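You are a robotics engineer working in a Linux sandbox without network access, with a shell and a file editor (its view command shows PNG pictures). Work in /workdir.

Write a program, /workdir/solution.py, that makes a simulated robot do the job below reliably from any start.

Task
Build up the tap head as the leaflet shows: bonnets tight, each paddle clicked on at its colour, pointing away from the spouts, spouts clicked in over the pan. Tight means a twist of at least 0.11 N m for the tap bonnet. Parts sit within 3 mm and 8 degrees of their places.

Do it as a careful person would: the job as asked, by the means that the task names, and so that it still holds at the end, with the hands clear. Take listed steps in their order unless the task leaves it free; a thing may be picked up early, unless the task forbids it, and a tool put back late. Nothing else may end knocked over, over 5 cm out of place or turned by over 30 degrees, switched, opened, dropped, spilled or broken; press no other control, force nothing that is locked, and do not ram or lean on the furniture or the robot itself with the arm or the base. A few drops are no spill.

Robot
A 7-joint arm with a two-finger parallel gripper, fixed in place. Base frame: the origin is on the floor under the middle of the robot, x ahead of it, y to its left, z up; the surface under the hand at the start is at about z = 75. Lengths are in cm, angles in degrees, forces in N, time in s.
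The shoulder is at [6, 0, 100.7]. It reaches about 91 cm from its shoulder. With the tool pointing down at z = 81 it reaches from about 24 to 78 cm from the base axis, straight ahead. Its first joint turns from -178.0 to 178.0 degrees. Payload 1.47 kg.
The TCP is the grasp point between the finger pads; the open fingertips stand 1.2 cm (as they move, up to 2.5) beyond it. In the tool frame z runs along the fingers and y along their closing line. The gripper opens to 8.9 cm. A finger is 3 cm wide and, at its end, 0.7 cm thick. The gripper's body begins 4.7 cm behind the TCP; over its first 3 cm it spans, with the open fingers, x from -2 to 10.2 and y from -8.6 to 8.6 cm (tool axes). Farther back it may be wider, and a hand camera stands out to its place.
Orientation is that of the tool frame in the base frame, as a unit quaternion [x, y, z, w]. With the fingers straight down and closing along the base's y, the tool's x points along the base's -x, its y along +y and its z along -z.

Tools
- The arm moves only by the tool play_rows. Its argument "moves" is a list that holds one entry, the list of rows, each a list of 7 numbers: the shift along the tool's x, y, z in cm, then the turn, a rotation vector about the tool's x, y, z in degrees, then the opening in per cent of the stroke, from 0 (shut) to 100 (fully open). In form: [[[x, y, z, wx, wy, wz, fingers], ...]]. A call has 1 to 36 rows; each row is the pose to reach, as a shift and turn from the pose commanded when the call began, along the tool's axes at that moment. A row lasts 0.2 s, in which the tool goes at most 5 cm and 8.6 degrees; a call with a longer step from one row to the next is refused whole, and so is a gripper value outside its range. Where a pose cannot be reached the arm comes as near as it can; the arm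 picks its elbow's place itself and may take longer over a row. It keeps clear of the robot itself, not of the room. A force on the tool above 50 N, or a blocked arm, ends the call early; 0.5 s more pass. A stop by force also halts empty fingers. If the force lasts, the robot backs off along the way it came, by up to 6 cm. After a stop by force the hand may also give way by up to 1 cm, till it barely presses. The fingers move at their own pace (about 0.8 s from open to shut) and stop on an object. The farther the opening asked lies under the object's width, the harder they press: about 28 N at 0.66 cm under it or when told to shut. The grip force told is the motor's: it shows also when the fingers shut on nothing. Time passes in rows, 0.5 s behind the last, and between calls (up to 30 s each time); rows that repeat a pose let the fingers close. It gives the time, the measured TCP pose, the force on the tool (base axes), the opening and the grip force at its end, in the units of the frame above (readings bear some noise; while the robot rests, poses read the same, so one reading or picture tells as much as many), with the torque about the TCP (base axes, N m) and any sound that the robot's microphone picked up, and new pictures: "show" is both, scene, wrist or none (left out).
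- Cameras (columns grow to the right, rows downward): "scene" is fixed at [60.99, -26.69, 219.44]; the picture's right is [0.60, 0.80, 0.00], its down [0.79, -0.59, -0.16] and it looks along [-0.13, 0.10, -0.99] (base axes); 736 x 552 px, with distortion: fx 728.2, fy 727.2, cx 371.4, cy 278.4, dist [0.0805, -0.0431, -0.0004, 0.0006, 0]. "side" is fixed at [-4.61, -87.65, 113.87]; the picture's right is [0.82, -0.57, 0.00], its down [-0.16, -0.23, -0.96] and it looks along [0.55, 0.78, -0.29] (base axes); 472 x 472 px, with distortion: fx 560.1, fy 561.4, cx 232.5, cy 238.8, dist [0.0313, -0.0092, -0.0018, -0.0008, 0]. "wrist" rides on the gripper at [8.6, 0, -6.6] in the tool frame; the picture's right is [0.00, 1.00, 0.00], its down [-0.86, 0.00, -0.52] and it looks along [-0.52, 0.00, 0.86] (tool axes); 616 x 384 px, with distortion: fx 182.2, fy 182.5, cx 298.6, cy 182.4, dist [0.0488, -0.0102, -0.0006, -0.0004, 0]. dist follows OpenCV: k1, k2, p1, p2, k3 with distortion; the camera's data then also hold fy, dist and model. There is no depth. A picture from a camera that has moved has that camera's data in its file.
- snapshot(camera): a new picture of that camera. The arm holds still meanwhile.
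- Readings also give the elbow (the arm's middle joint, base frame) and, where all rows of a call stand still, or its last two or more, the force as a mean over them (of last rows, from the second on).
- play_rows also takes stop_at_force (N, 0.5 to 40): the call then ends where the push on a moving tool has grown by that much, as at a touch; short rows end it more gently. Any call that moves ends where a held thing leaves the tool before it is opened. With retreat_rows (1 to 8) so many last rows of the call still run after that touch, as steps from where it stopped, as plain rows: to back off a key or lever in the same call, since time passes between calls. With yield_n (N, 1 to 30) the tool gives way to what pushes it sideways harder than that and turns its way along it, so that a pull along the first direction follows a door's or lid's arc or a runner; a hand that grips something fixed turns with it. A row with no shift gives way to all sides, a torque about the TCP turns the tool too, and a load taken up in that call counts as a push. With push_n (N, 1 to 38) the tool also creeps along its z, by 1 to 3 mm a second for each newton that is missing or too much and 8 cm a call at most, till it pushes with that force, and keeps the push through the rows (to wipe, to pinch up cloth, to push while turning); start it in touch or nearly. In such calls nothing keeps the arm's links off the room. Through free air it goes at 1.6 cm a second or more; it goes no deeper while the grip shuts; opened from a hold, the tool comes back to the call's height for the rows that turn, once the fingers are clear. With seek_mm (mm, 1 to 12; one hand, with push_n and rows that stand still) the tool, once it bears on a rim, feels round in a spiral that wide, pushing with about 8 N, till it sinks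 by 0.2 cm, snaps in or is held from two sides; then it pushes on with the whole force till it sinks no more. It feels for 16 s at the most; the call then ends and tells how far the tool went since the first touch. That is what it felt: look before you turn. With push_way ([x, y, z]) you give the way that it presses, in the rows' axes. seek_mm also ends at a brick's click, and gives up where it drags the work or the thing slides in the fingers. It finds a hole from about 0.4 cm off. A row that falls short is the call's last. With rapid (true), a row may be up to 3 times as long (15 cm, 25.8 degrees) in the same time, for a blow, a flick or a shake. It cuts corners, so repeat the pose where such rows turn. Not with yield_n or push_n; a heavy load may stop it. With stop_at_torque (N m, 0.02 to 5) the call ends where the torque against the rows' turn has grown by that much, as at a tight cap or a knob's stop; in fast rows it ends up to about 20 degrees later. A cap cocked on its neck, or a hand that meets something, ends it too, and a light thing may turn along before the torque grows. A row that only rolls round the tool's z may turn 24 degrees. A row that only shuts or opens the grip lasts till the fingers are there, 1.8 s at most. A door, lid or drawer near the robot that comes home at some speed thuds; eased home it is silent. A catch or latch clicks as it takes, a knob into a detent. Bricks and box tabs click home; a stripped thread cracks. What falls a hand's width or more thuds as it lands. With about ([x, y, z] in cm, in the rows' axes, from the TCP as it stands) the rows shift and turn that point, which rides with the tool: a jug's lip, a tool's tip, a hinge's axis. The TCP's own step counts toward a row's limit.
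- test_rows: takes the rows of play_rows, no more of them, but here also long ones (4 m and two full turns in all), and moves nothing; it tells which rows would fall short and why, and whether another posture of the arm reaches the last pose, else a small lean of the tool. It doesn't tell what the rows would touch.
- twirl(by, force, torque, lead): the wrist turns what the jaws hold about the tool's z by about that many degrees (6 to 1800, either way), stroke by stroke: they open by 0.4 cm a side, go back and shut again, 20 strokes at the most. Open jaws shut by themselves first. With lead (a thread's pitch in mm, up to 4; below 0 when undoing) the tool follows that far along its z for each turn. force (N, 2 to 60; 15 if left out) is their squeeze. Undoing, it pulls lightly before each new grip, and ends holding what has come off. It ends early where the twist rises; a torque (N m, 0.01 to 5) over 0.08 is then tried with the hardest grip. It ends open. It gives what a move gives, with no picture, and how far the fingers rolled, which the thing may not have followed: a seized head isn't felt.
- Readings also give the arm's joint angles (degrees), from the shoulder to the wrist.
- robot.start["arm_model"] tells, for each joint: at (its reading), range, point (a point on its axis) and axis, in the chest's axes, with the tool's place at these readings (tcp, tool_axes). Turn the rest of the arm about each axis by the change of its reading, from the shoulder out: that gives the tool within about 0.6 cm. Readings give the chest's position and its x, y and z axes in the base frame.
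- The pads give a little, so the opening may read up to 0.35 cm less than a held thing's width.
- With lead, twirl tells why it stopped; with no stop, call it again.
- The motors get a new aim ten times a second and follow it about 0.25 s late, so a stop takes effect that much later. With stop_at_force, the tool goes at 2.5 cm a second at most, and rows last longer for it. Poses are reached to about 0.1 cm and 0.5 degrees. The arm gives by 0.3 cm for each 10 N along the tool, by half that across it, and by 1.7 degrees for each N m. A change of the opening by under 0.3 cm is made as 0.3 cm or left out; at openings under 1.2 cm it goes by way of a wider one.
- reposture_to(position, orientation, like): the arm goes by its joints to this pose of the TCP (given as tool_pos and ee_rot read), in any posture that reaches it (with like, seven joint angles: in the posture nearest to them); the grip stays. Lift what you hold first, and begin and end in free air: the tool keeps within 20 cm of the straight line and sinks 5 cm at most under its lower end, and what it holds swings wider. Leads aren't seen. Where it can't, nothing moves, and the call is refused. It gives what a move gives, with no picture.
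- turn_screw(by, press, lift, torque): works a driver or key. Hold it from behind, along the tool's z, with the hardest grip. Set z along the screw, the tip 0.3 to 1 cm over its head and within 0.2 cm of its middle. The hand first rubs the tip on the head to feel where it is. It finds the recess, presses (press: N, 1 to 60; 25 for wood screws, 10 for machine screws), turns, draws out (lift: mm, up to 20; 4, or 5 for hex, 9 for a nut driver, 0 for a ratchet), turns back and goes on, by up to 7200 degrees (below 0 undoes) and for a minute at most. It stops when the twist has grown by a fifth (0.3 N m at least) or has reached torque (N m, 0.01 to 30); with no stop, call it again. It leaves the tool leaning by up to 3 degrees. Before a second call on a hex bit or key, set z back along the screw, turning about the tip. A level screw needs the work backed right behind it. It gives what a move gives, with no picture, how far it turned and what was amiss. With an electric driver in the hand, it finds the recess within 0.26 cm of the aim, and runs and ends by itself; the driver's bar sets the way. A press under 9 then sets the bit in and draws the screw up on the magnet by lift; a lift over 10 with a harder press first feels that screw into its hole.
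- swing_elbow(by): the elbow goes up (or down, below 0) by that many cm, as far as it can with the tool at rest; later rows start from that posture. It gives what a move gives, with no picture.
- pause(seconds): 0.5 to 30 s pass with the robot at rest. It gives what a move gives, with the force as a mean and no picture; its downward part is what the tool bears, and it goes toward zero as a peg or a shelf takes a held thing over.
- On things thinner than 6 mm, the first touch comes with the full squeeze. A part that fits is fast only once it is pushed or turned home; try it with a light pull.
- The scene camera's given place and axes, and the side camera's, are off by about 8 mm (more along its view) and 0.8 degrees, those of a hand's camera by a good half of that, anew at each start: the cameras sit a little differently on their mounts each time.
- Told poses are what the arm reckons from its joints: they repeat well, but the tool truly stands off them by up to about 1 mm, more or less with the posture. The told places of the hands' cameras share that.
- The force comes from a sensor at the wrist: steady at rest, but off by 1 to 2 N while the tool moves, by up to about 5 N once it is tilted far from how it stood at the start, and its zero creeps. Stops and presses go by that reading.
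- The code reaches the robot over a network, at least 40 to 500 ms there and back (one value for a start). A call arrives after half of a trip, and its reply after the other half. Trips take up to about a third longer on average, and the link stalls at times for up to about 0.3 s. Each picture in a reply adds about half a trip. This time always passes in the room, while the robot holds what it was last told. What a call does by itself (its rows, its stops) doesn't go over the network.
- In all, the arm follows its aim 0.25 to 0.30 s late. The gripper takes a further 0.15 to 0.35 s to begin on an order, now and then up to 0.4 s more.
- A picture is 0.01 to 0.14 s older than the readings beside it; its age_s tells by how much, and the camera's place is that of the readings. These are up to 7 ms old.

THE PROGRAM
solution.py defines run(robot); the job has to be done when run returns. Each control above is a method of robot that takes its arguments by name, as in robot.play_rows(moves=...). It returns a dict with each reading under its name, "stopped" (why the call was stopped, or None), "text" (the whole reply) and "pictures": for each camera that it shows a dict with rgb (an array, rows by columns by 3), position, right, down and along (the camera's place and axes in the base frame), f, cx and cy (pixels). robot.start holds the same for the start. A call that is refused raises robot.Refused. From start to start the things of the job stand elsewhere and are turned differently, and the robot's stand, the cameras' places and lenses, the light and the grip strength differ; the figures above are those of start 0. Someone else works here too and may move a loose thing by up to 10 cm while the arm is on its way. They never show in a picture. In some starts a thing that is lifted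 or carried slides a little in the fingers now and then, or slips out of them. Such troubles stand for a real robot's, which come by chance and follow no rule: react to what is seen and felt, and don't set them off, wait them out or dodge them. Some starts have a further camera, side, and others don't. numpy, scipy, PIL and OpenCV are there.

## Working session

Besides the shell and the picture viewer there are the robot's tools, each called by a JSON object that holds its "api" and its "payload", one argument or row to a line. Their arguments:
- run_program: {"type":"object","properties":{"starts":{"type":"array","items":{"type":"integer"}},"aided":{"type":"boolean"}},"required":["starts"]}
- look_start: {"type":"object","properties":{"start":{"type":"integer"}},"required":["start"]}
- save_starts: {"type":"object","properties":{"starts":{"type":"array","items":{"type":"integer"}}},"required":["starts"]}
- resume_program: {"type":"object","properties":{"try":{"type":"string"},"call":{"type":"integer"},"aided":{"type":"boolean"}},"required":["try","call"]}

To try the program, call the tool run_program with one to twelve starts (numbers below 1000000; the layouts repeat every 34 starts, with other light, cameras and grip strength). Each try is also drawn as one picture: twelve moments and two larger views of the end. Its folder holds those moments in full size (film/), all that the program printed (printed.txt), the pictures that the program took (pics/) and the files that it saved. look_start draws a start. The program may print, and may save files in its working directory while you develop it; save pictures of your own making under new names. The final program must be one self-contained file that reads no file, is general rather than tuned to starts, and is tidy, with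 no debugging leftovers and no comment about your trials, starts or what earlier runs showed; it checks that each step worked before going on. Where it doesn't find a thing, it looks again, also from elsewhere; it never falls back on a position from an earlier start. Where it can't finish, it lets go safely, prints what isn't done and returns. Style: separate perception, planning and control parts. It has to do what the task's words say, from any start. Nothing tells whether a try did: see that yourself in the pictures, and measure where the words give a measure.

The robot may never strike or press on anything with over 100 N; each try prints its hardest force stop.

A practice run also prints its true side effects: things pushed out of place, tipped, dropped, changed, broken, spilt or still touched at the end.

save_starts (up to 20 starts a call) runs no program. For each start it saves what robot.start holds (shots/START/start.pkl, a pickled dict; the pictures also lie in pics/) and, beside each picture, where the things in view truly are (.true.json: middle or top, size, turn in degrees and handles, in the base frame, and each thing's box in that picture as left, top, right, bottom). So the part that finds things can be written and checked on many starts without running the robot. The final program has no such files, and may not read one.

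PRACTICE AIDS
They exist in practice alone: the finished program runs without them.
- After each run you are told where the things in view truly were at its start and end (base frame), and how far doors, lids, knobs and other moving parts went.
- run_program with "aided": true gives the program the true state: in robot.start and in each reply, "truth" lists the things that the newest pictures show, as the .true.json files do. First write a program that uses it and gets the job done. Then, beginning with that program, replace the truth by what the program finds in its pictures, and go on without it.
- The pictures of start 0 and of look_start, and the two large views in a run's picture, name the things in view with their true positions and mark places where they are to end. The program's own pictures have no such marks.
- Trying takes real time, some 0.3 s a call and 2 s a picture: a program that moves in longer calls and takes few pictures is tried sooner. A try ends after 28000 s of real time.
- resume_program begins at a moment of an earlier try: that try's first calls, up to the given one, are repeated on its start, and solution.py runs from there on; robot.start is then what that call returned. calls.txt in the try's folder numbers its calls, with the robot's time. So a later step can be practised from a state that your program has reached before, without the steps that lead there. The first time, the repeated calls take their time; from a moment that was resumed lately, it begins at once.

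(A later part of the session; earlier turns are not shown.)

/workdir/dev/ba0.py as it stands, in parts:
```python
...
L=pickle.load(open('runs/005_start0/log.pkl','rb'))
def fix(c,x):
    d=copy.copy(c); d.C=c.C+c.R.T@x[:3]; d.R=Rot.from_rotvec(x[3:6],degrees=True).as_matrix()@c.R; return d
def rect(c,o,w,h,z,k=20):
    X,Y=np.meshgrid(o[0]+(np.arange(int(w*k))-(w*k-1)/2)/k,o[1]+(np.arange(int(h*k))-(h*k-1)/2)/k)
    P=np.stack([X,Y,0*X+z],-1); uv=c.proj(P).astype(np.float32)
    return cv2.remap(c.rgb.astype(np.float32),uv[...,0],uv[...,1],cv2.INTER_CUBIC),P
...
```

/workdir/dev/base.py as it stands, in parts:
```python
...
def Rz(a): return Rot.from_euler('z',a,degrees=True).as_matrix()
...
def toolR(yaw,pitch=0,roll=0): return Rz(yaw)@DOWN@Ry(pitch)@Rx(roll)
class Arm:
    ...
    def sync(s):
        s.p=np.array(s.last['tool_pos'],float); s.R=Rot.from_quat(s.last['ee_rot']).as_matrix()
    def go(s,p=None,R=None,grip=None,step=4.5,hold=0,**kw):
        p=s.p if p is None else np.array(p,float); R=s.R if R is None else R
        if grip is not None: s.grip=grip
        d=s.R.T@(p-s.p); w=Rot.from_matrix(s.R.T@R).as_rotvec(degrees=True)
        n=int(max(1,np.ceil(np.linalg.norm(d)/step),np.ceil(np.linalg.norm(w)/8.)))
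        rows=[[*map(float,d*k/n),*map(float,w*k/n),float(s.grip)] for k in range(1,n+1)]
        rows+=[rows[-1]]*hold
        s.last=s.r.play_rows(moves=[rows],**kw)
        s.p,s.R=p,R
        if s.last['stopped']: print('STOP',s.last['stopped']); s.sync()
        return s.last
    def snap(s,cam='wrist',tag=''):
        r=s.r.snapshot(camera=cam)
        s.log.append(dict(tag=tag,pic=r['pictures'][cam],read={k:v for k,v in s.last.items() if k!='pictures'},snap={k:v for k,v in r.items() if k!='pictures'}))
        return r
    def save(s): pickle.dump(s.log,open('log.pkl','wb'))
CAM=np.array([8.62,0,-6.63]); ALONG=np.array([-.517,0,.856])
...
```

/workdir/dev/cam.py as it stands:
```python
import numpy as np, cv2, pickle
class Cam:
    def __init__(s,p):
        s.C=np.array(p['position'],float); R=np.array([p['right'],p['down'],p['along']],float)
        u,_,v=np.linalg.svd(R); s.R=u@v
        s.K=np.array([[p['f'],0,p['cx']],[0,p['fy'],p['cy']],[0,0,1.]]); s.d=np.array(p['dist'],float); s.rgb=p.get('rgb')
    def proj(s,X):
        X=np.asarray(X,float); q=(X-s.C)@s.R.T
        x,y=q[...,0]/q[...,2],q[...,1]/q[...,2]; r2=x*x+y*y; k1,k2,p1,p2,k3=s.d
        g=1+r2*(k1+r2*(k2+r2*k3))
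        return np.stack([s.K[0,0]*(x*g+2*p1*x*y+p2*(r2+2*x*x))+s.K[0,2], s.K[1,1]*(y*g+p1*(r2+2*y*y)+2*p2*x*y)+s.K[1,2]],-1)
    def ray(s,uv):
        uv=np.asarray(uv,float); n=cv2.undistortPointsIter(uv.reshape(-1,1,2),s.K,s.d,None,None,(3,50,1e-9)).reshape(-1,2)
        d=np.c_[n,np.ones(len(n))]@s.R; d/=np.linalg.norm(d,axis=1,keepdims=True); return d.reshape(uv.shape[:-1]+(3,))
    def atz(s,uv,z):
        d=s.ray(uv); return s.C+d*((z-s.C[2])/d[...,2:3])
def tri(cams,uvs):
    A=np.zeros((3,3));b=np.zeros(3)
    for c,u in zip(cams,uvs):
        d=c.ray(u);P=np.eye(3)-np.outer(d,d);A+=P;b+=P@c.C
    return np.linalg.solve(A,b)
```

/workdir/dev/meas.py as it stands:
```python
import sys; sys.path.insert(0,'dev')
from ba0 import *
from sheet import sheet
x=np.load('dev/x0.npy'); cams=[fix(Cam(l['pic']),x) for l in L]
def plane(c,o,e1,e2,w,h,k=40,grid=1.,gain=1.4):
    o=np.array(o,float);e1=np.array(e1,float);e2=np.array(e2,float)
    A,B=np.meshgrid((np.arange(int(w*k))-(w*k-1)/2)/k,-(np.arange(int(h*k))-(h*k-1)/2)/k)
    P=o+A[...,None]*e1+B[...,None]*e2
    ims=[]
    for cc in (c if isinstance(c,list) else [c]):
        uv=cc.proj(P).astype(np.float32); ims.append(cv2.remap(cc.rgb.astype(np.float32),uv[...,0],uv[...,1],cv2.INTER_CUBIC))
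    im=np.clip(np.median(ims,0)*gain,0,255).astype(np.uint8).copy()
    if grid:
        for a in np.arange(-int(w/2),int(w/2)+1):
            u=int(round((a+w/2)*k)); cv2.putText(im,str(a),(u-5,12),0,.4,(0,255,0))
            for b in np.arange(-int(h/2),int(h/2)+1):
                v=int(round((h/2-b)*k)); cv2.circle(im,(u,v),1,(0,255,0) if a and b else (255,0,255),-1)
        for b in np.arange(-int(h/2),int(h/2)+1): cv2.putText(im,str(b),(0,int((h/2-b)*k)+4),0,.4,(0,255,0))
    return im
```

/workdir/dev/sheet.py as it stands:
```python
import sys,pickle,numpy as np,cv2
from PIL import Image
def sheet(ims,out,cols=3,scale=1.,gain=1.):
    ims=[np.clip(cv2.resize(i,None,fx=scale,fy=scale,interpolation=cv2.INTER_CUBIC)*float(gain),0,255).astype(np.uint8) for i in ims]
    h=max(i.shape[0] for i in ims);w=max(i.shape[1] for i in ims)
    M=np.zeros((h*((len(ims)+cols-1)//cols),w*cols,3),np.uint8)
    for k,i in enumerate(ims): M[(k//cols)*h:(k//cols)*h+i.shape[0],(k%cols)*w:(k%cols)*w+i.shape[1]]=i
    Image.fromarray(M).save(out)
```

View /workdir/v/a.png

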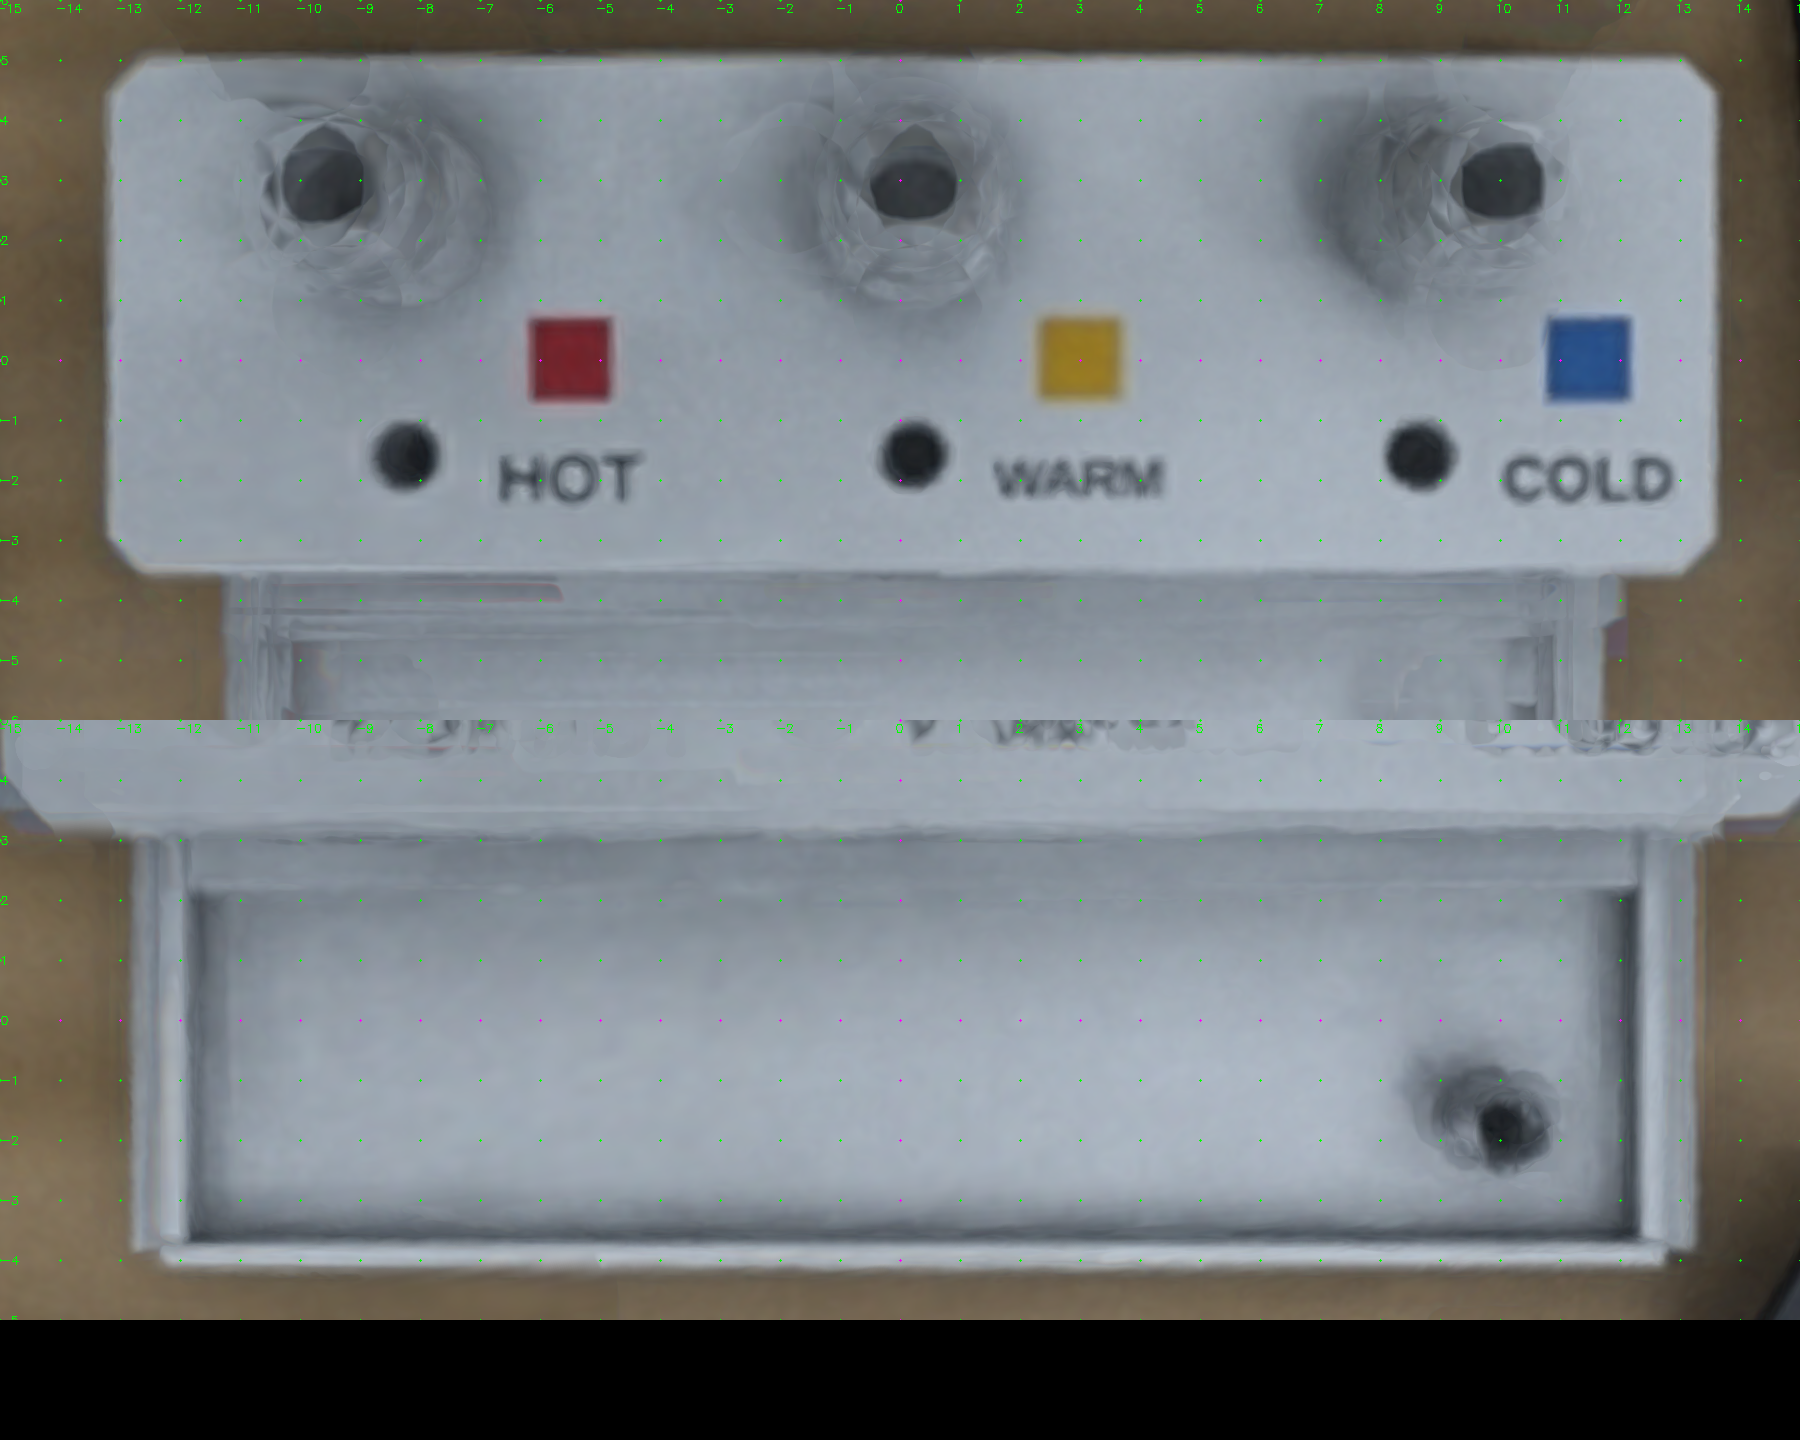

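```bash
cd /workdir; python3 -c "
import sys; sys.path.insert(0,'dev')
from meas import *
a=np.radians(.13); ex=np.array([np.cos(a),np.sin(a),0]); ey=np.array([-np.sin(a),np.cos(a),0]); ez=np.array([0,0,1.])
def d(y): return np.array([np.cos(np.radians(y)),np.sin(np.radians(y)),0])
ims=[plane([cams[i] for i in (0,2,3,4,6,7,8,9,10,11,13,14,15,16)],[55.6,-4.07,81.85],-ey,ex,7,7,64),
plane(cams[1],[55.6,-4.07,81],-ey,ez,7,7,64),
plane(cams[17],[61.6,32.5,77],ex,ez,7,7,64,gain=2),
plane(cams[18],[55,29.3,77],ex,ez,7,7,64,gain=2),
plane(cams[19],[44.2,26,77],ex,ez,7,7,64,gain=2),
plane(cams[21],[55,29.3,76.8],ex,ey,7,7,64,gain=2),
plane(cams[28],[48.4,-37.1,76.9],d(-102),d(-12),7,7,64,gain=2),
plane(cams[29],[43.8,-48.5,77],d(185),ez,7,7,64,gain=2),
]
A=np.vstack([np.hstack(ims[:4]),np.hstack(ims[4:])])
B=np.hstack([plane(cams[27],[48.9,-27.9,79],d(-83),ez,10,10,56,gain=2),plane(cams[24],np.array([35.4,-33.5,77])-d(149)*2.35,d(59),ez,10,10,56,gain=2),plane(cams[26],[35.4,-33.5,77],d(-31),ez,10,10,56,gain=2)])
B=np.pad(B,((0,0),(0,A.shape[1]-B.shape[1]),(0,0)))
sheet([np.vstack([A,B])],'v/a.png',1)
"
```

```text
(no output)
```

View /workdir/v/a.png

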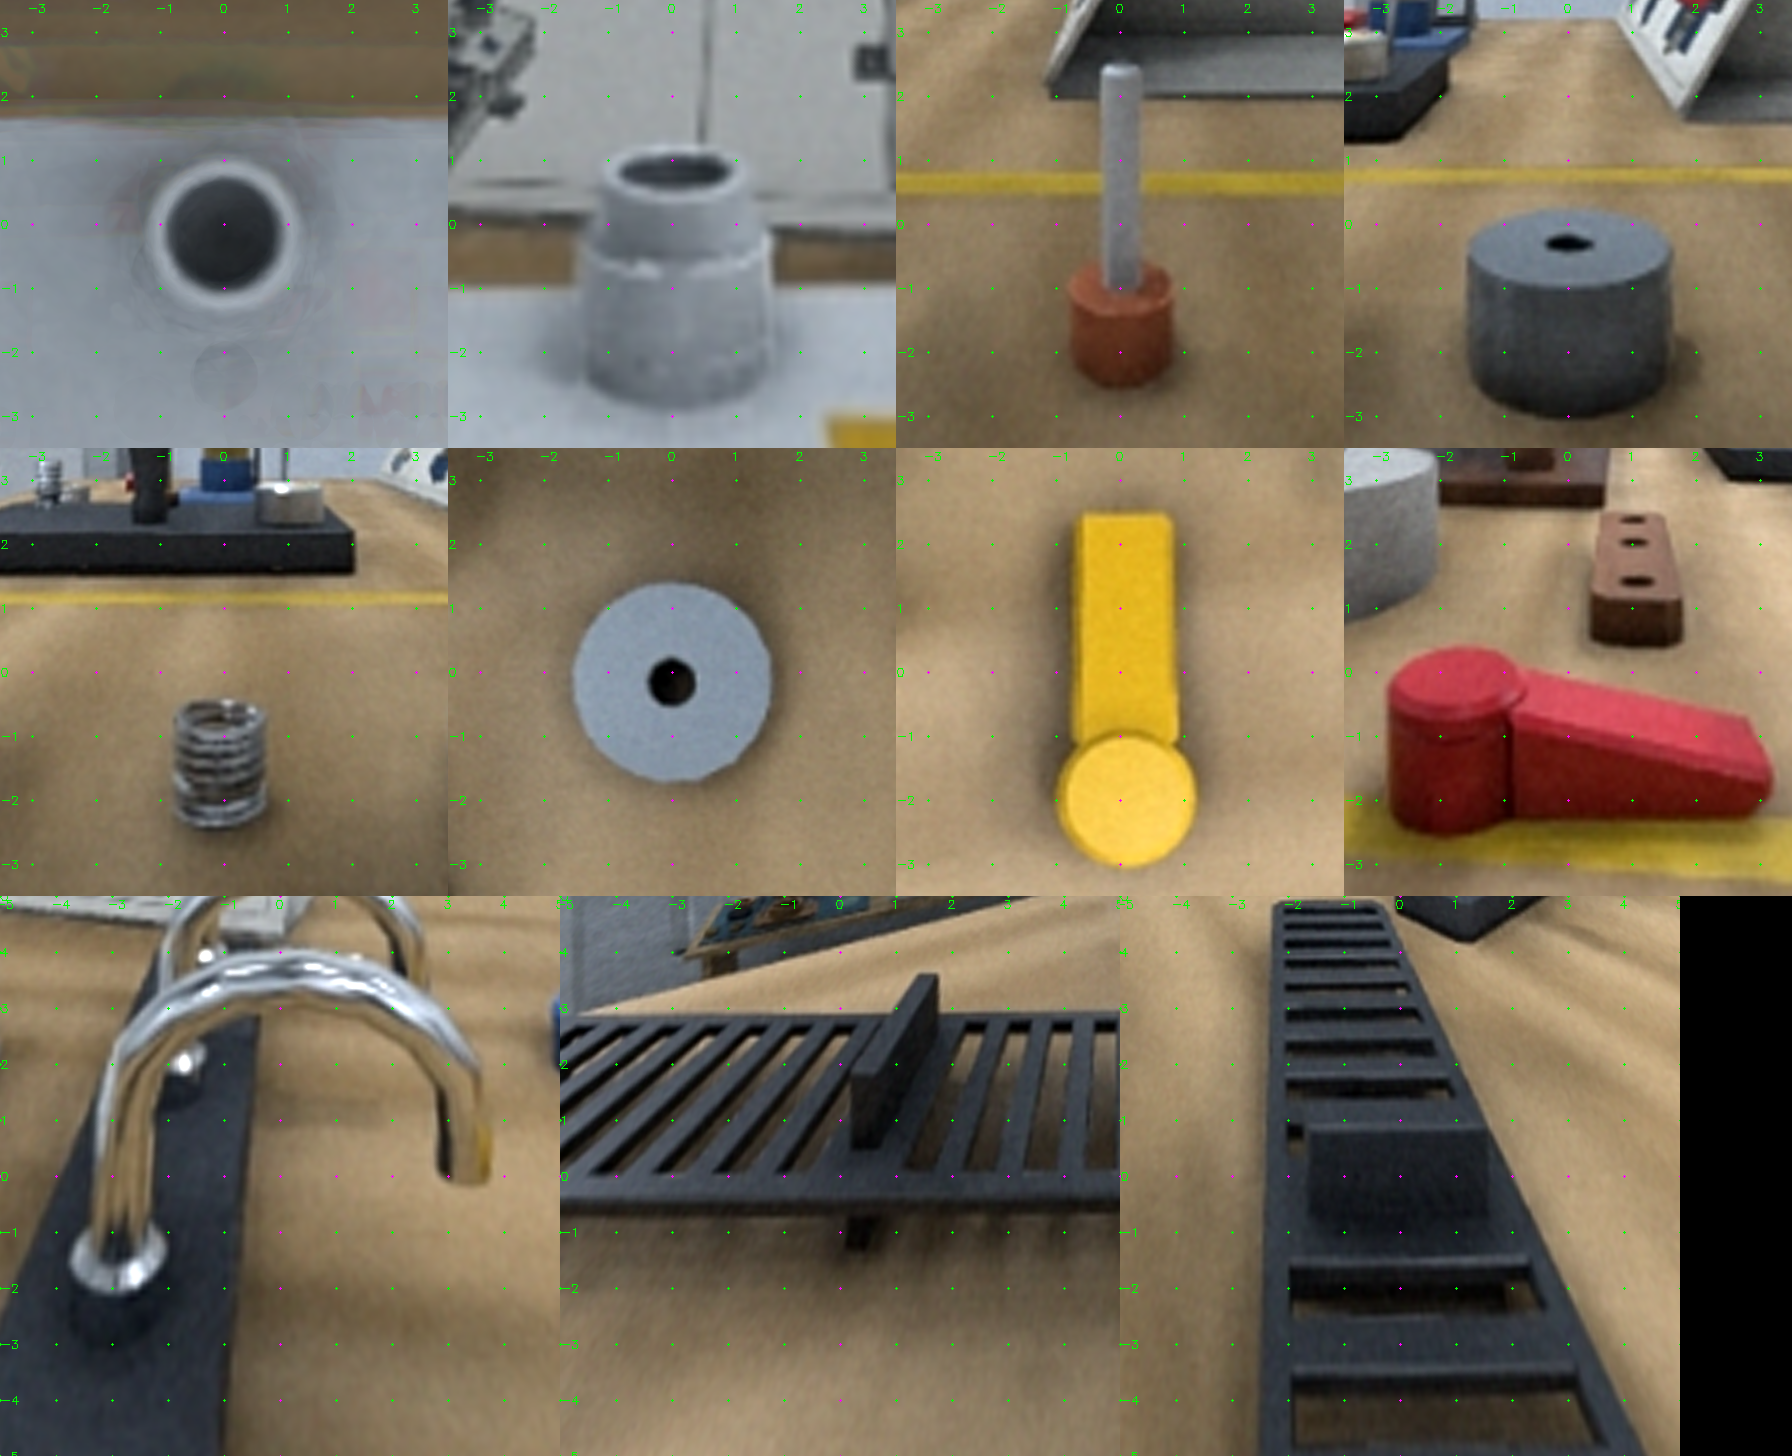

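```bash
cd /workdir
cat > /tmp/t.py <<'E'
import sys; sys.path.insert(0,'dev')
from ba0 import *
from base import toolR,CAM,ALONG
x=np.load('dev/x0.npy')
cams=[Cam(l['pic']) for l in L[:17]]
pts=np.array([[ 53.064,-15.347,79.01 ],[ 53.047,-6.874,78.993],[ 53.026,1.616,78.992]])
obs=[]
for i,c0 in enumerate(cams):
    c=fix(c0,x)
    for j in range(3):
        im,P=rect(c,pts[j],3,3,79)
        ch=[(im[...,2]-im[...,0]),(im[...,1]+im[...,0])/2-im[...,2],im[...,0]-im[...,1]][j]
        bg=np.median(np.r_[ch[0],ch[-1],ch[:,0],ch[:,-1]]); w=ch-bg; top=np.percentile(w,90)
        n,lab,st,ce=cv2.connectedComponentsWithStats((w>top/2).astype(np.uint8))
        k=1+np.argmax(st[1:,4]); area=st[k,4]/400
        if top<30 or not 1.7<area<2.3: continue
        w=np.clip((w/top-.2)/.6,0,1)*cv2.dilate((lab==k).astype(np.uint8),np.ones((7,7)))
        obs.append((i,j,c.proj((P*w[...,None]).sum((0,1))/w.sum())))
T=[(np.array(l['read']['tool_pos']),Rot.from_quat(l['read']['ee_rot']).as_matrix()) for l in L]
Ca=[Cam(l['pic']) for l in L]
m=np.array([R.T@(c.C-p) for (p,R),c in zip(T,Ca)]); print(m.mean(0),m.std(0))
rv=Rot.from_matrix([c.R@R for (p,R),c in zip(T,Ca)]); Rm=rv.mean(); print(Rm.as_matrix().round(4),(rv*Rm.inv()).as_rotvec(degrees=True).std(0))
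cmd=[]
for yaw,pitch,d in [(0,0,20),(0,-30,19),(0,25,20),(45,0,20),(90,0,20),(90,-30,24),(90,25,20),(135,0,20),(180,0,20),(180,25,19),(225,0,20),(270,0,20),(270,-30,24),(315,0,20),(270,25,20),(180,0,28),(90,0,28)]:
    R=toolR(yaw,pitch); cmd.append((np.array([52,-4,79.5])-R@ALONG*d-R@CAM,R))
def mk(P):
    out=[]
    for (p,R),c in zip(P,cams):
        d=copy.copy(c); d.C=p+R@m.mean(0); d.R=Rm.as_matrix()@R.T; out.append(d)
    return out
e=np.array([c.C-d.C for c,d in zip(cams,mk(cmd))]); print('cam-cmd',e.mean(0),e.std(0))
e=np.array([a[0]-b[0] for a,b in zip(T,cmd)]); print('tool-cmd',e.mean(0),e.std(0))
print('rot cam-cmd',Rot.from_matrix([c.R@d.R.T for c,d in zip(cams,mk(cmd))]).as_rotvec(degrees=True).std(0))
for name,cs in [('cam',cams),('tool',mk(T)),('cmd',mk(cmd))]:
    def res(v): return np.concatenate([fix(cs[i],v[:6]).proj(v[6+3*j:9+3*j])-u for i,j,u in obs])
    r=least_squares(res,np.r_[x,pts.ravel()]); print(name,r.x.round(3),np.std(r.fun))
E
python3 /tmp/t.py
```

```text
[ 8.63545939e+00 -1.01657725e-03 -6.64463594e+00] [0.03771289 0.04619532 0.02436734]
[[ 8.000e-04  1.000e+00  1.000e-04]
 [-8.559e-01  8.000e-04 -5.171e-01]
 [-5.171e-01  3.000e-04  8.559e-01]] [0.07254579 0.06165207 0.06300861]
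cam-cmd [-0.01211778  0.01420349 -0.02496073] [0.03544823 0.03592606 0.02643942]
tool-cmd [ 0.01291932 -0.02023529 -0.0230317 ] [0.0415577  0.04707681 0.02364757]
rot cam-cmd [0.11675571 0.12877161 0.10569067]
cam [-1.2500e-01  1.2000e-02 -7.8800e-01  4.2100e-01  3.6200e-01  3.4100e-01
  5.3052e+01 -1.5346e+01  7.9006e+01  5.3044e+01 -6.8750e+00  7.8986e+01
  5.3032e+01  1.6120e+00  7.8984e+01] 0.23399164398136452
tool [-1.0500e-01 -2.2000e-02 -8.0400e-01  4.8100e-01  4.2900e-01  3.1000e-01
  5.3083e+01 -1.5373e+01  7.8980e+01  5.3083e+01 -6.8940e+00  7.8967e+01
  5.3075e+01  1.6100e+00  7.8971e+01] 0.32121137585680226
cmd [-1.8600e-01  5.1000e-02 -6.4000e-01  3.5200e-01  1.3900e-01 -1.7000e-02
  5.3026e+01 -1.5248e+01  7.9033e+01  5.3050e+01 -6.8460e+00  7.9050e+01
  5.3070e+01  1.5690e+00  7.9055e+01] 0.40589523163942437
```

```bash
cd /workdir
cat >> dev/base.py <<'E'
def tip(w): return 1.2-4.204+np.sqrt(5.5**2-(w/2-.89)**2)
def pct(w): return float(np.clip(w/8.87*100,0,100))
KEYS={'stopped','text','clock','tool_pos','ee_rot','ft_force','moment','opening','grip_force','joint angles','elbow',"joints allow a turn about the tool's z of",'chest position','chest axes','truth','pictures'}
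def show(tag,r):
    extra=[l for l in r['text'].split('\n') if l.split(':')[0] not in KEYS]
    print(tag,r['tool_pos'],'F',r['ft_force'],'M',r['moment'],'w',r['opening'],r['grip_force'],r['stopped'] or '',*extra)
def truth(a,name,near):
    r=a.r.snapshot(camera='scene'); T=r['truth']+a.r.snapshot(camera='wrist')['truth']
    c=[t for t in T if name in t['name']]
    return min(c,key=lambda t:np.linalg.norm(np.array(t['centre'][:2])-near[:2]))
def travel(a,xy,R,z=95,grip=None):
    a.go([a.p[0],a.p[1],z]); return a.go([xy[0],xy[1],z],R,grip)
HO=np.array([55.44,-4.07]); HA=0.13
def H(x,y,z): return np.r_[HO+(Rz(HA)@[x,y,0])[:2],z]
E
cat dev/base.py > solution.py; cat >> solution.py <<'E'
def run(robot):
    a=Arm(robot)
    a.go([40,-5,100],toolR(45)); travel(a,[36,-8],toolR(90),85)
    for w in [8.87,5.6,3.1,1.4,0]:
        a.go([36,-8,79],grip=pct(w),hold=4); r=a.go([36,-8,75.5],stop_at_force=3,step=.2); show(f'touch {w} pred {75+tip(w):.2f}',r); show('  ',robot.pause(seconds=.5))
    # spring out of tray
    travel(a,[44.4,-13.7],toolR(90),85,pct(3))
    a.go([44.4,-13.7,76.3+2.5],hold=1); a.snap(tag='springpre'); show('grip',a.go(grip=pct(1.1),hold=4)); a.snap(tag='spring')
    travel(a,[36,-8],toolR(90),85); a.snap(tag='springup')
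    show('down',a.go([36,-8,75.7+2.5+.05],hold=1)); a.go(grip=pct(3),hold=3); a.go([36,-8,90])
    t=truth(a,'pan',np.array([30,12])); 
    travel(a,t['centre'],toolR(t['yaw']+180),88,pct(7.5)); t=truth(a,'pan',np.array([30,12]))
    a.go([*t['centre'][:2],76.0+tip(5.6)],toolR(t['yaw']+180)); show('grip pan',a.go(grip=pct(5.2),hold=4)); a.snap(tag='pan')
    travel(a,H(-10.15,0,0),toolR(90+HA),86); a.snap(tag='panup')
    a.go(H(-10.15,0,79.8),hold=1); show('pan down',a.go(H(-10.15,0,77.8),step=.15,stop_at_force=4)); a.snap(tag='pandown')
    show('open',a.go(grip=pct(6.1),hold=3)); a.go(H(-10.15,0,90)); print(truth(a,'pan',np.array([30,12])))
    t=truth(a,'grille',np.array([35,-28])); travel(a,t['centre'],toolR(t['yaw']+180+90),88,pct(3)); t=truth(a,'grille',np.array([35,-28]));print(t)
    a.go([*t['centre'][:2],76.95+tip(.4)],toolR(t['yaw']+270)); show('grip grille',a.go(grip=0,hold=5)); a.snap(tag='grille')
    travel(a,H(-10.15,0,0),toolR(180+HA),88); a.snap(tag='grilleup')
    a.go(H(-10.15,0,83),hold=1); show('grille down',a.go(H(-10.15,0,79),step=.15,stop_at_force=4)); a.snap(tag='grilledown')
    show('open',a.go(grip=pct(2),hold=3)); a.go(H(-10.15,0,90)); print(truth(a,'grille',np.array([45,-4])))
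    a.save()
E
```

```text
(no output)
```

{"api": "run_program", "payload": {
  "starts": [0],
  "aided": true
}}

```text
start 0: the program ran to its end; ended at 107 s after 68 calls; force stops 0; side effects: none; picture: runs/006_start0/film.png
truly, at the start (base frame, cm): drip pan middle [30.6, 12.1, 76.0], turned -85.0 degrees; drip grille middle [35.7, -28.3, 76.6], turned -120.0 degrees; tap plunger middle [65.9, 25.1, 77.3], turned -10.0 degrees; tap spring middle [62.6, 3.1, 75.7], turned -145.0 degrees; tap plunger middle [61.6, 32.5, 77.3], turned -111.0 degrees; tap spring middle [44.2, 26.0, 75.7], turned 5.0 degrees; tap plunger middle [72.4, 19.0, 77.3], turned -155.0 degrees; tap spring middle [44.4, -13.7, 76.3], turned 55.0 degrees; tap bonnet middle [49.1, 25.0, 75.9], turned -164.0 degrees; red tap paddle middle [43.8, -48.5, 76.0], turned 95.0 degrees; spout middle [48.9, -27.9, 79.3], turned 7.0 degrees; tap bonnet middle [55.0, 29.3, 75.9], turned 49.0 degrees; yellow tap paddle middle [48.4, -37.1, 76.0], turned -102.0 degrees; spout middle [54.8, -27.2, 79.3], turned 7.0 degrees; tap bonnet middle [64.9, 20.2, 75.9], turned -166.0 degrees; blue tap paddle middle [61.5, -37.0, 76.0], turned -120.0 degrees
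truly, at the end (base frame, cm): drip pan middle [45.3, -4.1, 76.6], turned -89.0 degrees; drip grille middle [45.3, -4.0, 77.6], turned -90.0 degrees; tap plunger middle [65.9, 25.1, 77.3], turned -10.0 degrees; tap spring middle [62.6, 3.1, 75.7], turned -145.0 degrees; tap plunger middle [61.6, 32.5, 77.3], turned -111.0 degrees; tap spring middle [44.2, 26.0, 75.7], turned 5.0 degrees; tap plunger middle [72.4, 19.0, 77.3], turned -155.0 degrees; tap spring middle [36.0, -8.0, 75.7], turned 51.0 degrees; tap bonnet middle [49.1, 25.0, 75.9], turned -164.0 degrees; red tap paddle middle [43.8, -48.5, 76.0], turned 95.0 degrees; spout middle [48.9, -27.9, 79.3], turned 7.0 degrees; tap bonnet middle [55.0, 29.3, 75.9], turned 49.0 degrees; yellow tap paddle middle [48.4, -37.1, 76.0], turned -102.0 degrees; spout middle [54.8, -27.2, 79.3], turned 7.0 degrees; tap bonnet middle [64.9, 20.2, 75.9], turned -166.0 degrees; blue tap paddle middle [61.5, -37.0, 76.0], turned -120.0 degrees
nged by as much as was asked; the commanded pose now lies on the row's line, as far along as the tool got stopped in row 10: the force on the tool changed by as much as was asked; the commanded pose now lies on the row's line, as far along as the tool got
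   [36.01, -7.99, 77.42] F [0.1, -0.3, 0.7] M [0.03, -0.01, 0.01] w 0.0 21.8  mean force: [0.08, -0.2, 0.64]
grip [44.37, -13.72, 78.78] F [-0.2, -0.1, 0.3] M [0.03, -0.03, 0.01] w 1.44 15.7  mean force: [-0.13, -0.08, 0.3]
down [35.9, -8.04, 78.24] F [-0.3, -0.2, 0.4] M [0.02, -0.04, 0.01] w 1.44 15.5 
grip pan [30.56, 12.0, 78.24] F [0.0, -0.1, 0.7] M [-0.14, 0.03, -0.02] w 5.6 16.1  mean force: [-0.14, -0.1, 0.51]
STOP stopped in row 10: the force on the tool changed by as much as was asked; the commanded pose now lies on the row's line, as far along as the tool got
pan down [45.28, -4.19, 78.83] F [0.1, 0.0, 0.5] M [-0.06, 0.04, 0.0] w 5.6 16.4 stopped in row 10: the force on the tool changed by as much as was asked; the commanded pose now lies on the row's line, as far along as the tool got stopped in row 10: the force on the tool changed by as much as was asked; the commanded pose now lies on the row's line, as far along as the tool got
open [45.0, -4.16, 78.75] F [-4.4, -0.3, 1.1] M [0.04, -0.05, -0.02] w 6.08 0.1  mean force: [-3.54, -0.22, 0.97]
{'name': 'drip pan', 'centre': [45.3, -4.1, 76.6], 'size': [24.0, 5.6, 2.0], 'yaw': -89.0, 'tilt': 0, 'foot_top_z': [75.6, 77.6]}
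{'name': 'drip grille', 'centre': [35.7, -28.3, 76.6], 'size': [23.1, 4.7, 3.2], 'yaw': -120.0, 'tilt': 0, 'foot_top_z': [75.0, 78.2]}
grip grille [35.63, -28.29, 79.35] F [0.0, -0.1, 0.1] M [0.03, -0.01, 0.0] w 0.61 26.6  mean force: [-0.14, -0.17, 0.19]
STOP stopped in row 18: the force on the tool changed by as much as was asked; the commanded pose now lies on the row's line, as far along as the tool got
grille down [45.34, -4.02, 80.74] F [0.0, -0.7, 0.9] M [0.07, -0.04, -0.01] w 0.61 27.0 stopped in row 18: the force on the tool changed by as much as was asked; the commanded pose now lies on the row's line, as far along as the tool got stopped in row 18: the force on the tool changed by as much as was asked; the commanded pose now lies on the row's line, as far along as the tool got
open [45.26, -4.12, 80.73] F [0.0, -0.2, 0.3] M [0.04, -0.02, 0.0] w 1.99 0.0  mean force: [0.02, -0.21, 0.31]
{'name': 'drip grille', 'centre': [45.3, -4.0, 77.6], 'size': [23.1, 4.7, 3.2], 'yaw': -90.0, 'tilt': 0, 'foot_top_z': [76.0, 79.2]}
```

```bash
cd /workdir; grep -E "^touch|^   " runs/006_start0/printed.txt | cut -c1-95; python3 - <<'E'
import re
s=open('dev/base.py').read()
s=s.replace("if s.last['stopped']: print('STOP',s.last['stopped']); s.sync()","if s.last['stopped']: s.sync()")
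s=s.replace("r['grip_force'],r['stopped'] or '',*extra)","r['grip_force'],*[e[:230].replace('the force on the tool changed by as much as was asked; the commanded pose now lies on the row\\'s line, as far along as the tool got','touch') for e in extra])")
open('dev/base.py','w').write(s)
E
python3 -c "
import sys; sys.path.insert(0,'dev')
from sheet import *
L=pickle.load(open('runs/006_start0/log.pkl','rb'))
sheet([l['pic']['rgb'][60:330,130:470] for l in L],'v/a.png',3,1.7,1.5)
"; wc -l runs/006_start0/calls.txt
```

```text
touch 8.87 pred 76.20 [36.07, -7.96, 76.6] F [-0.7, 0.1, 1.1] M [0.02, -0.08, 0.01] w 8.87 0.1 
   [36.06, -7.96, 76.6] F [-0.3, -0.2, 0.7] M [0.04, -0.07, 0.0] w 8.87 0.0  mean force: [-0.26
touch 5.6 pred 77.15 [36.0, -8.03, 77.17] F [-0.2, -0.1, 1.0] M [0.04, 0.02, 0.01] w 5.6 0.4 st
   [36.0, -8.03, 77.18] F [-0.3, 0.0, 0.6] M [0.02, -0.01, 0.01] w 5.6 0.2  mean force: [-0.19,
touch 3.1 pred 77.46 [35.94, -7.99, 77.46] F [0.0, 0.0, 0.9] M [0.01, 0.01, 0.01] w 3.12 0.0 st
   [35.94, -7.99, 77.47] F [-0.1, 0.0, 0.6] M [0.03, 0.01, 0.01] w 3.12 0.3  mean force: [-0.17
touch 1.4 pred 77.49 [36.0, -8.01, 77.5] F [-0.1, -0.2, 1.0] M [0.02, -0.03, 0.01] w 1.41 0.0 s
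   [36.01, -8.01, 77.5] F [-0.2, -0.1, 0.5] M [0.03, 0.0, 0.01] w 1.41 0.1  mean force: [-0.19,
touch 0 pred 77.42 [36.01, -7.99, 77.42] F [0.0, -0.3, 0.7] M [0.04, -0.04, 0.01] w 0.0 22.0 st
   [36.01, -7.99, 77.42] F [0.1, -0.3, 0.7] M [0.03, -0.01, 0.01] w 0.0 21.8  mean force: [0.08
68 runs/006_start0/calls.txt
```

View /workdir/v/a.png

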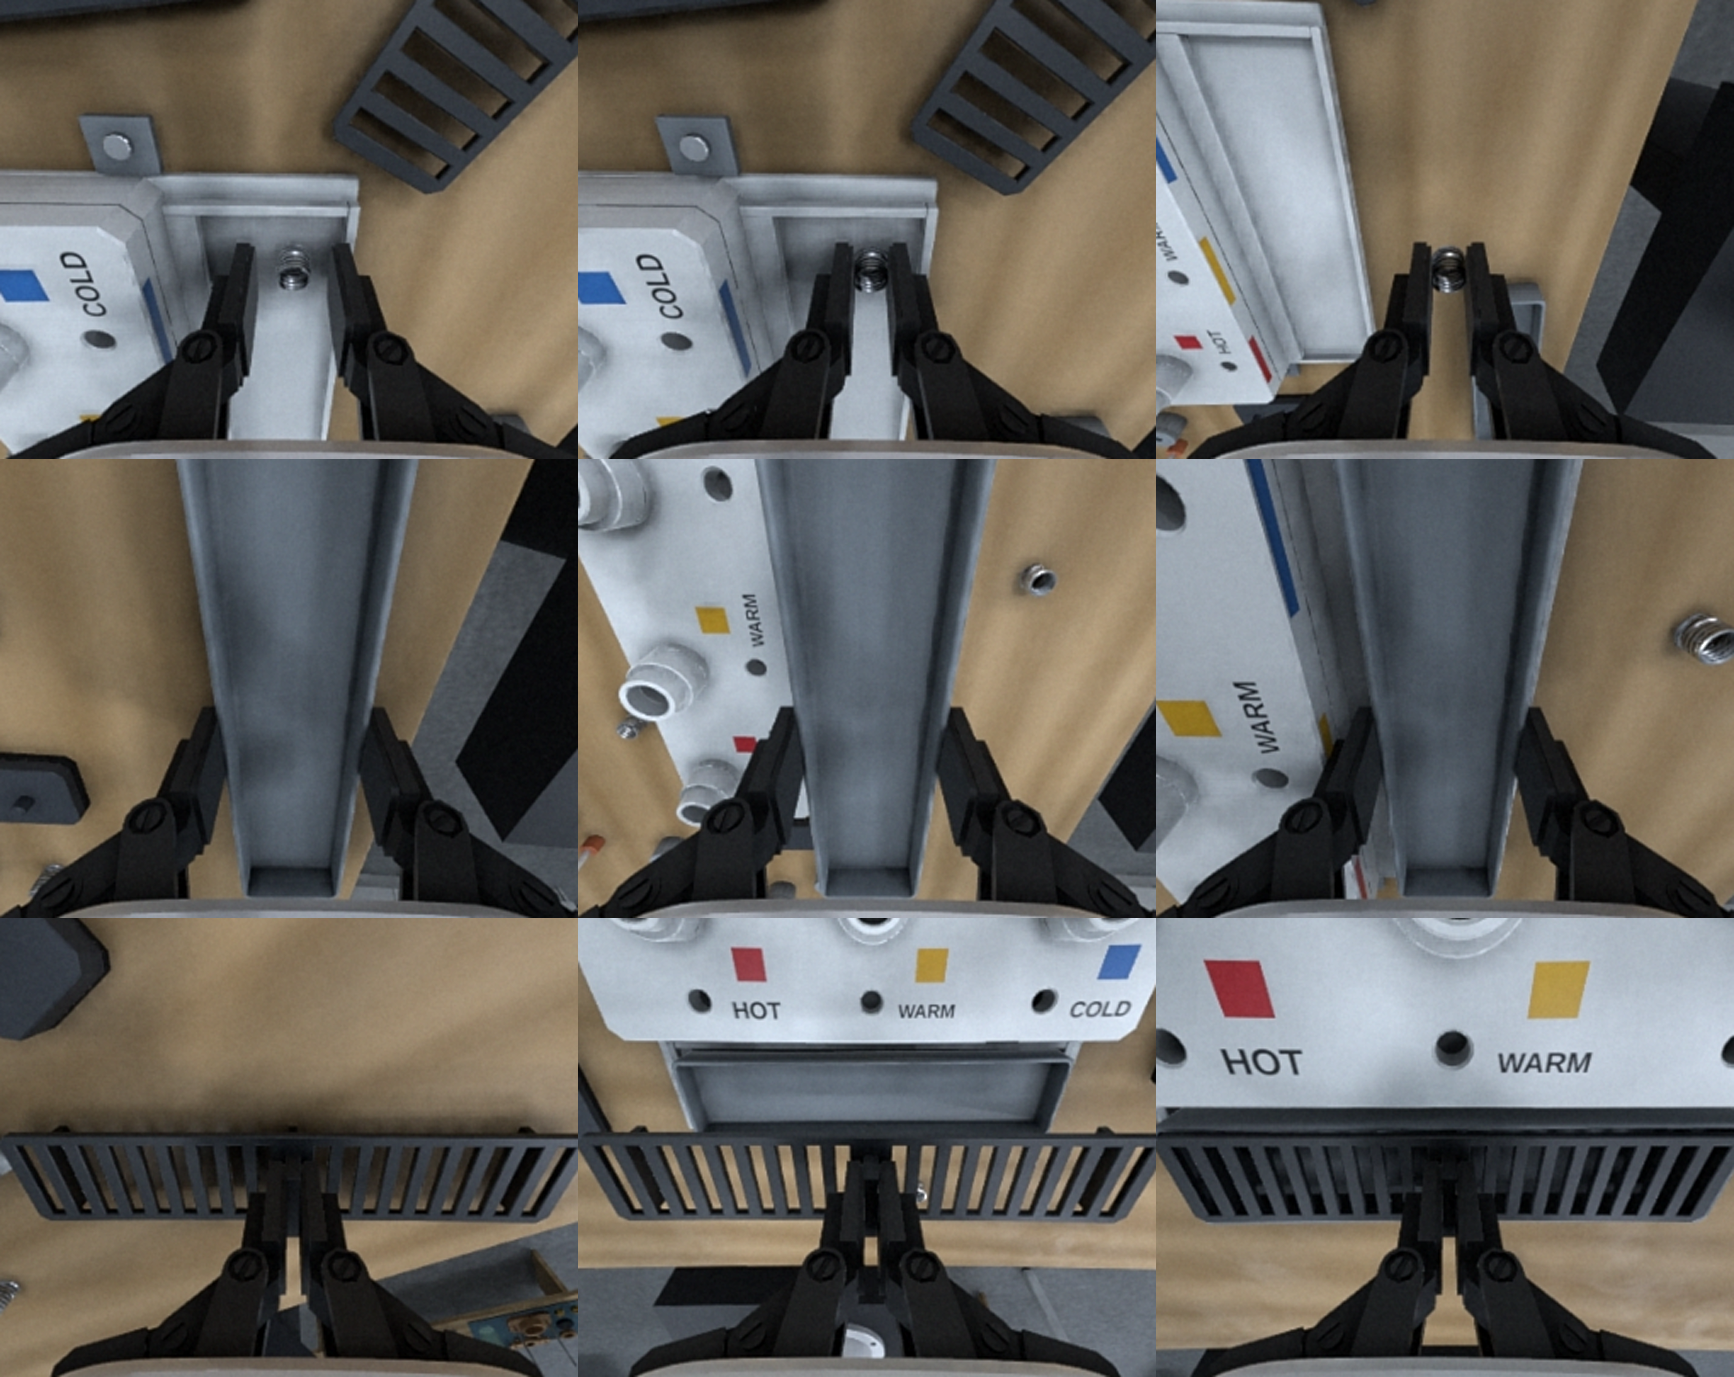

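```bash
cd /workdir
cat dev/base.py > solution.py; cat >> solution.py <<'E'
def run(robot):
    a=Arm(robot)
    R=toolR(90+HA)
    travel(a,[61.6,32.5],R,90,pct(2.5)); t=truth(a,'plunger',np.array([61.6,32.5])); print(t)
    a.go([*t['centre'][:2],77.8+2.45],hold=1); show('grip',a.go(grip=pct(0.2),hold=5)); a.snap(tag='plunger')
    travel(a,H(0,8.5,0),R,90); a.snap(tag='up')
    a.go(H(0,8.5,81.85+2.8+2.45+.4),hold=1); a.snap(tag='above'); show('down',a.go(H(0,8.5,84.4),step=.1,stop_at_force=3)); a.snap(tag='down')
    if a.last['tool_pos'][2]>86.5:
        show('seek',a.go(hold=3,push_n=5,seek_mm=3)); a.sync(); a.snap(tag='seek')
    show('open',a.go(grip=pct(2),hold=3)); a.go(H(0,8.5,89)); a.snap(tag='done'); print(truth(a,'plunger',H(0,8.5,0)))
    travel(a,[44.2,26],R,90,pct(3)); t=truth(a,'spring',np.array([44.2,26])); print(t)
    a.go([*t['centre'][:2],75.8+2.5],hold=1); show('grip',a.go(grip=pct(1.1),hold=5))
    travel(a,H(0,8.5,0),R,90); a.go(H(0,8.5,87.5),hold=1);a.snap(tag='above')
    show('down',a.go(H(0,8.5,81.95+2.5),step=.1,stop_at_force=3)); a.snap(tag='down')
    show('open',a.go(grip=pct(2.4),hold=3)); a.go(H(0,8.5,89)); a.snap(tag='done'); print(truth(a,'spring',H(0,8.5,0)),truth(a,'plunger',H(0,8.5,0)))
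    travel(a,[55,29.3],R,90,pct(5)); t=truth(a,'bonnet',np.array([55,29.3])); print(t)
    a.go([*t['centre'][:2],75.5+tip(3.1)],hold=1); show('grip',a.go(grip=pct(2.6),hold=5))
    travel(a,H(0,8.5,0),R,90); a.go(H(0,8.5,87.3),hold=1);a.snap(tag='above')
    show('down',a.go(H(0,8.5,83.8),step=.1,stop_at_force=3)); a.snap(tag='down'); print(truth(a,'bonnet',H(0,8.5,0)))
    a.save()
E
```

```text
(no output)
```

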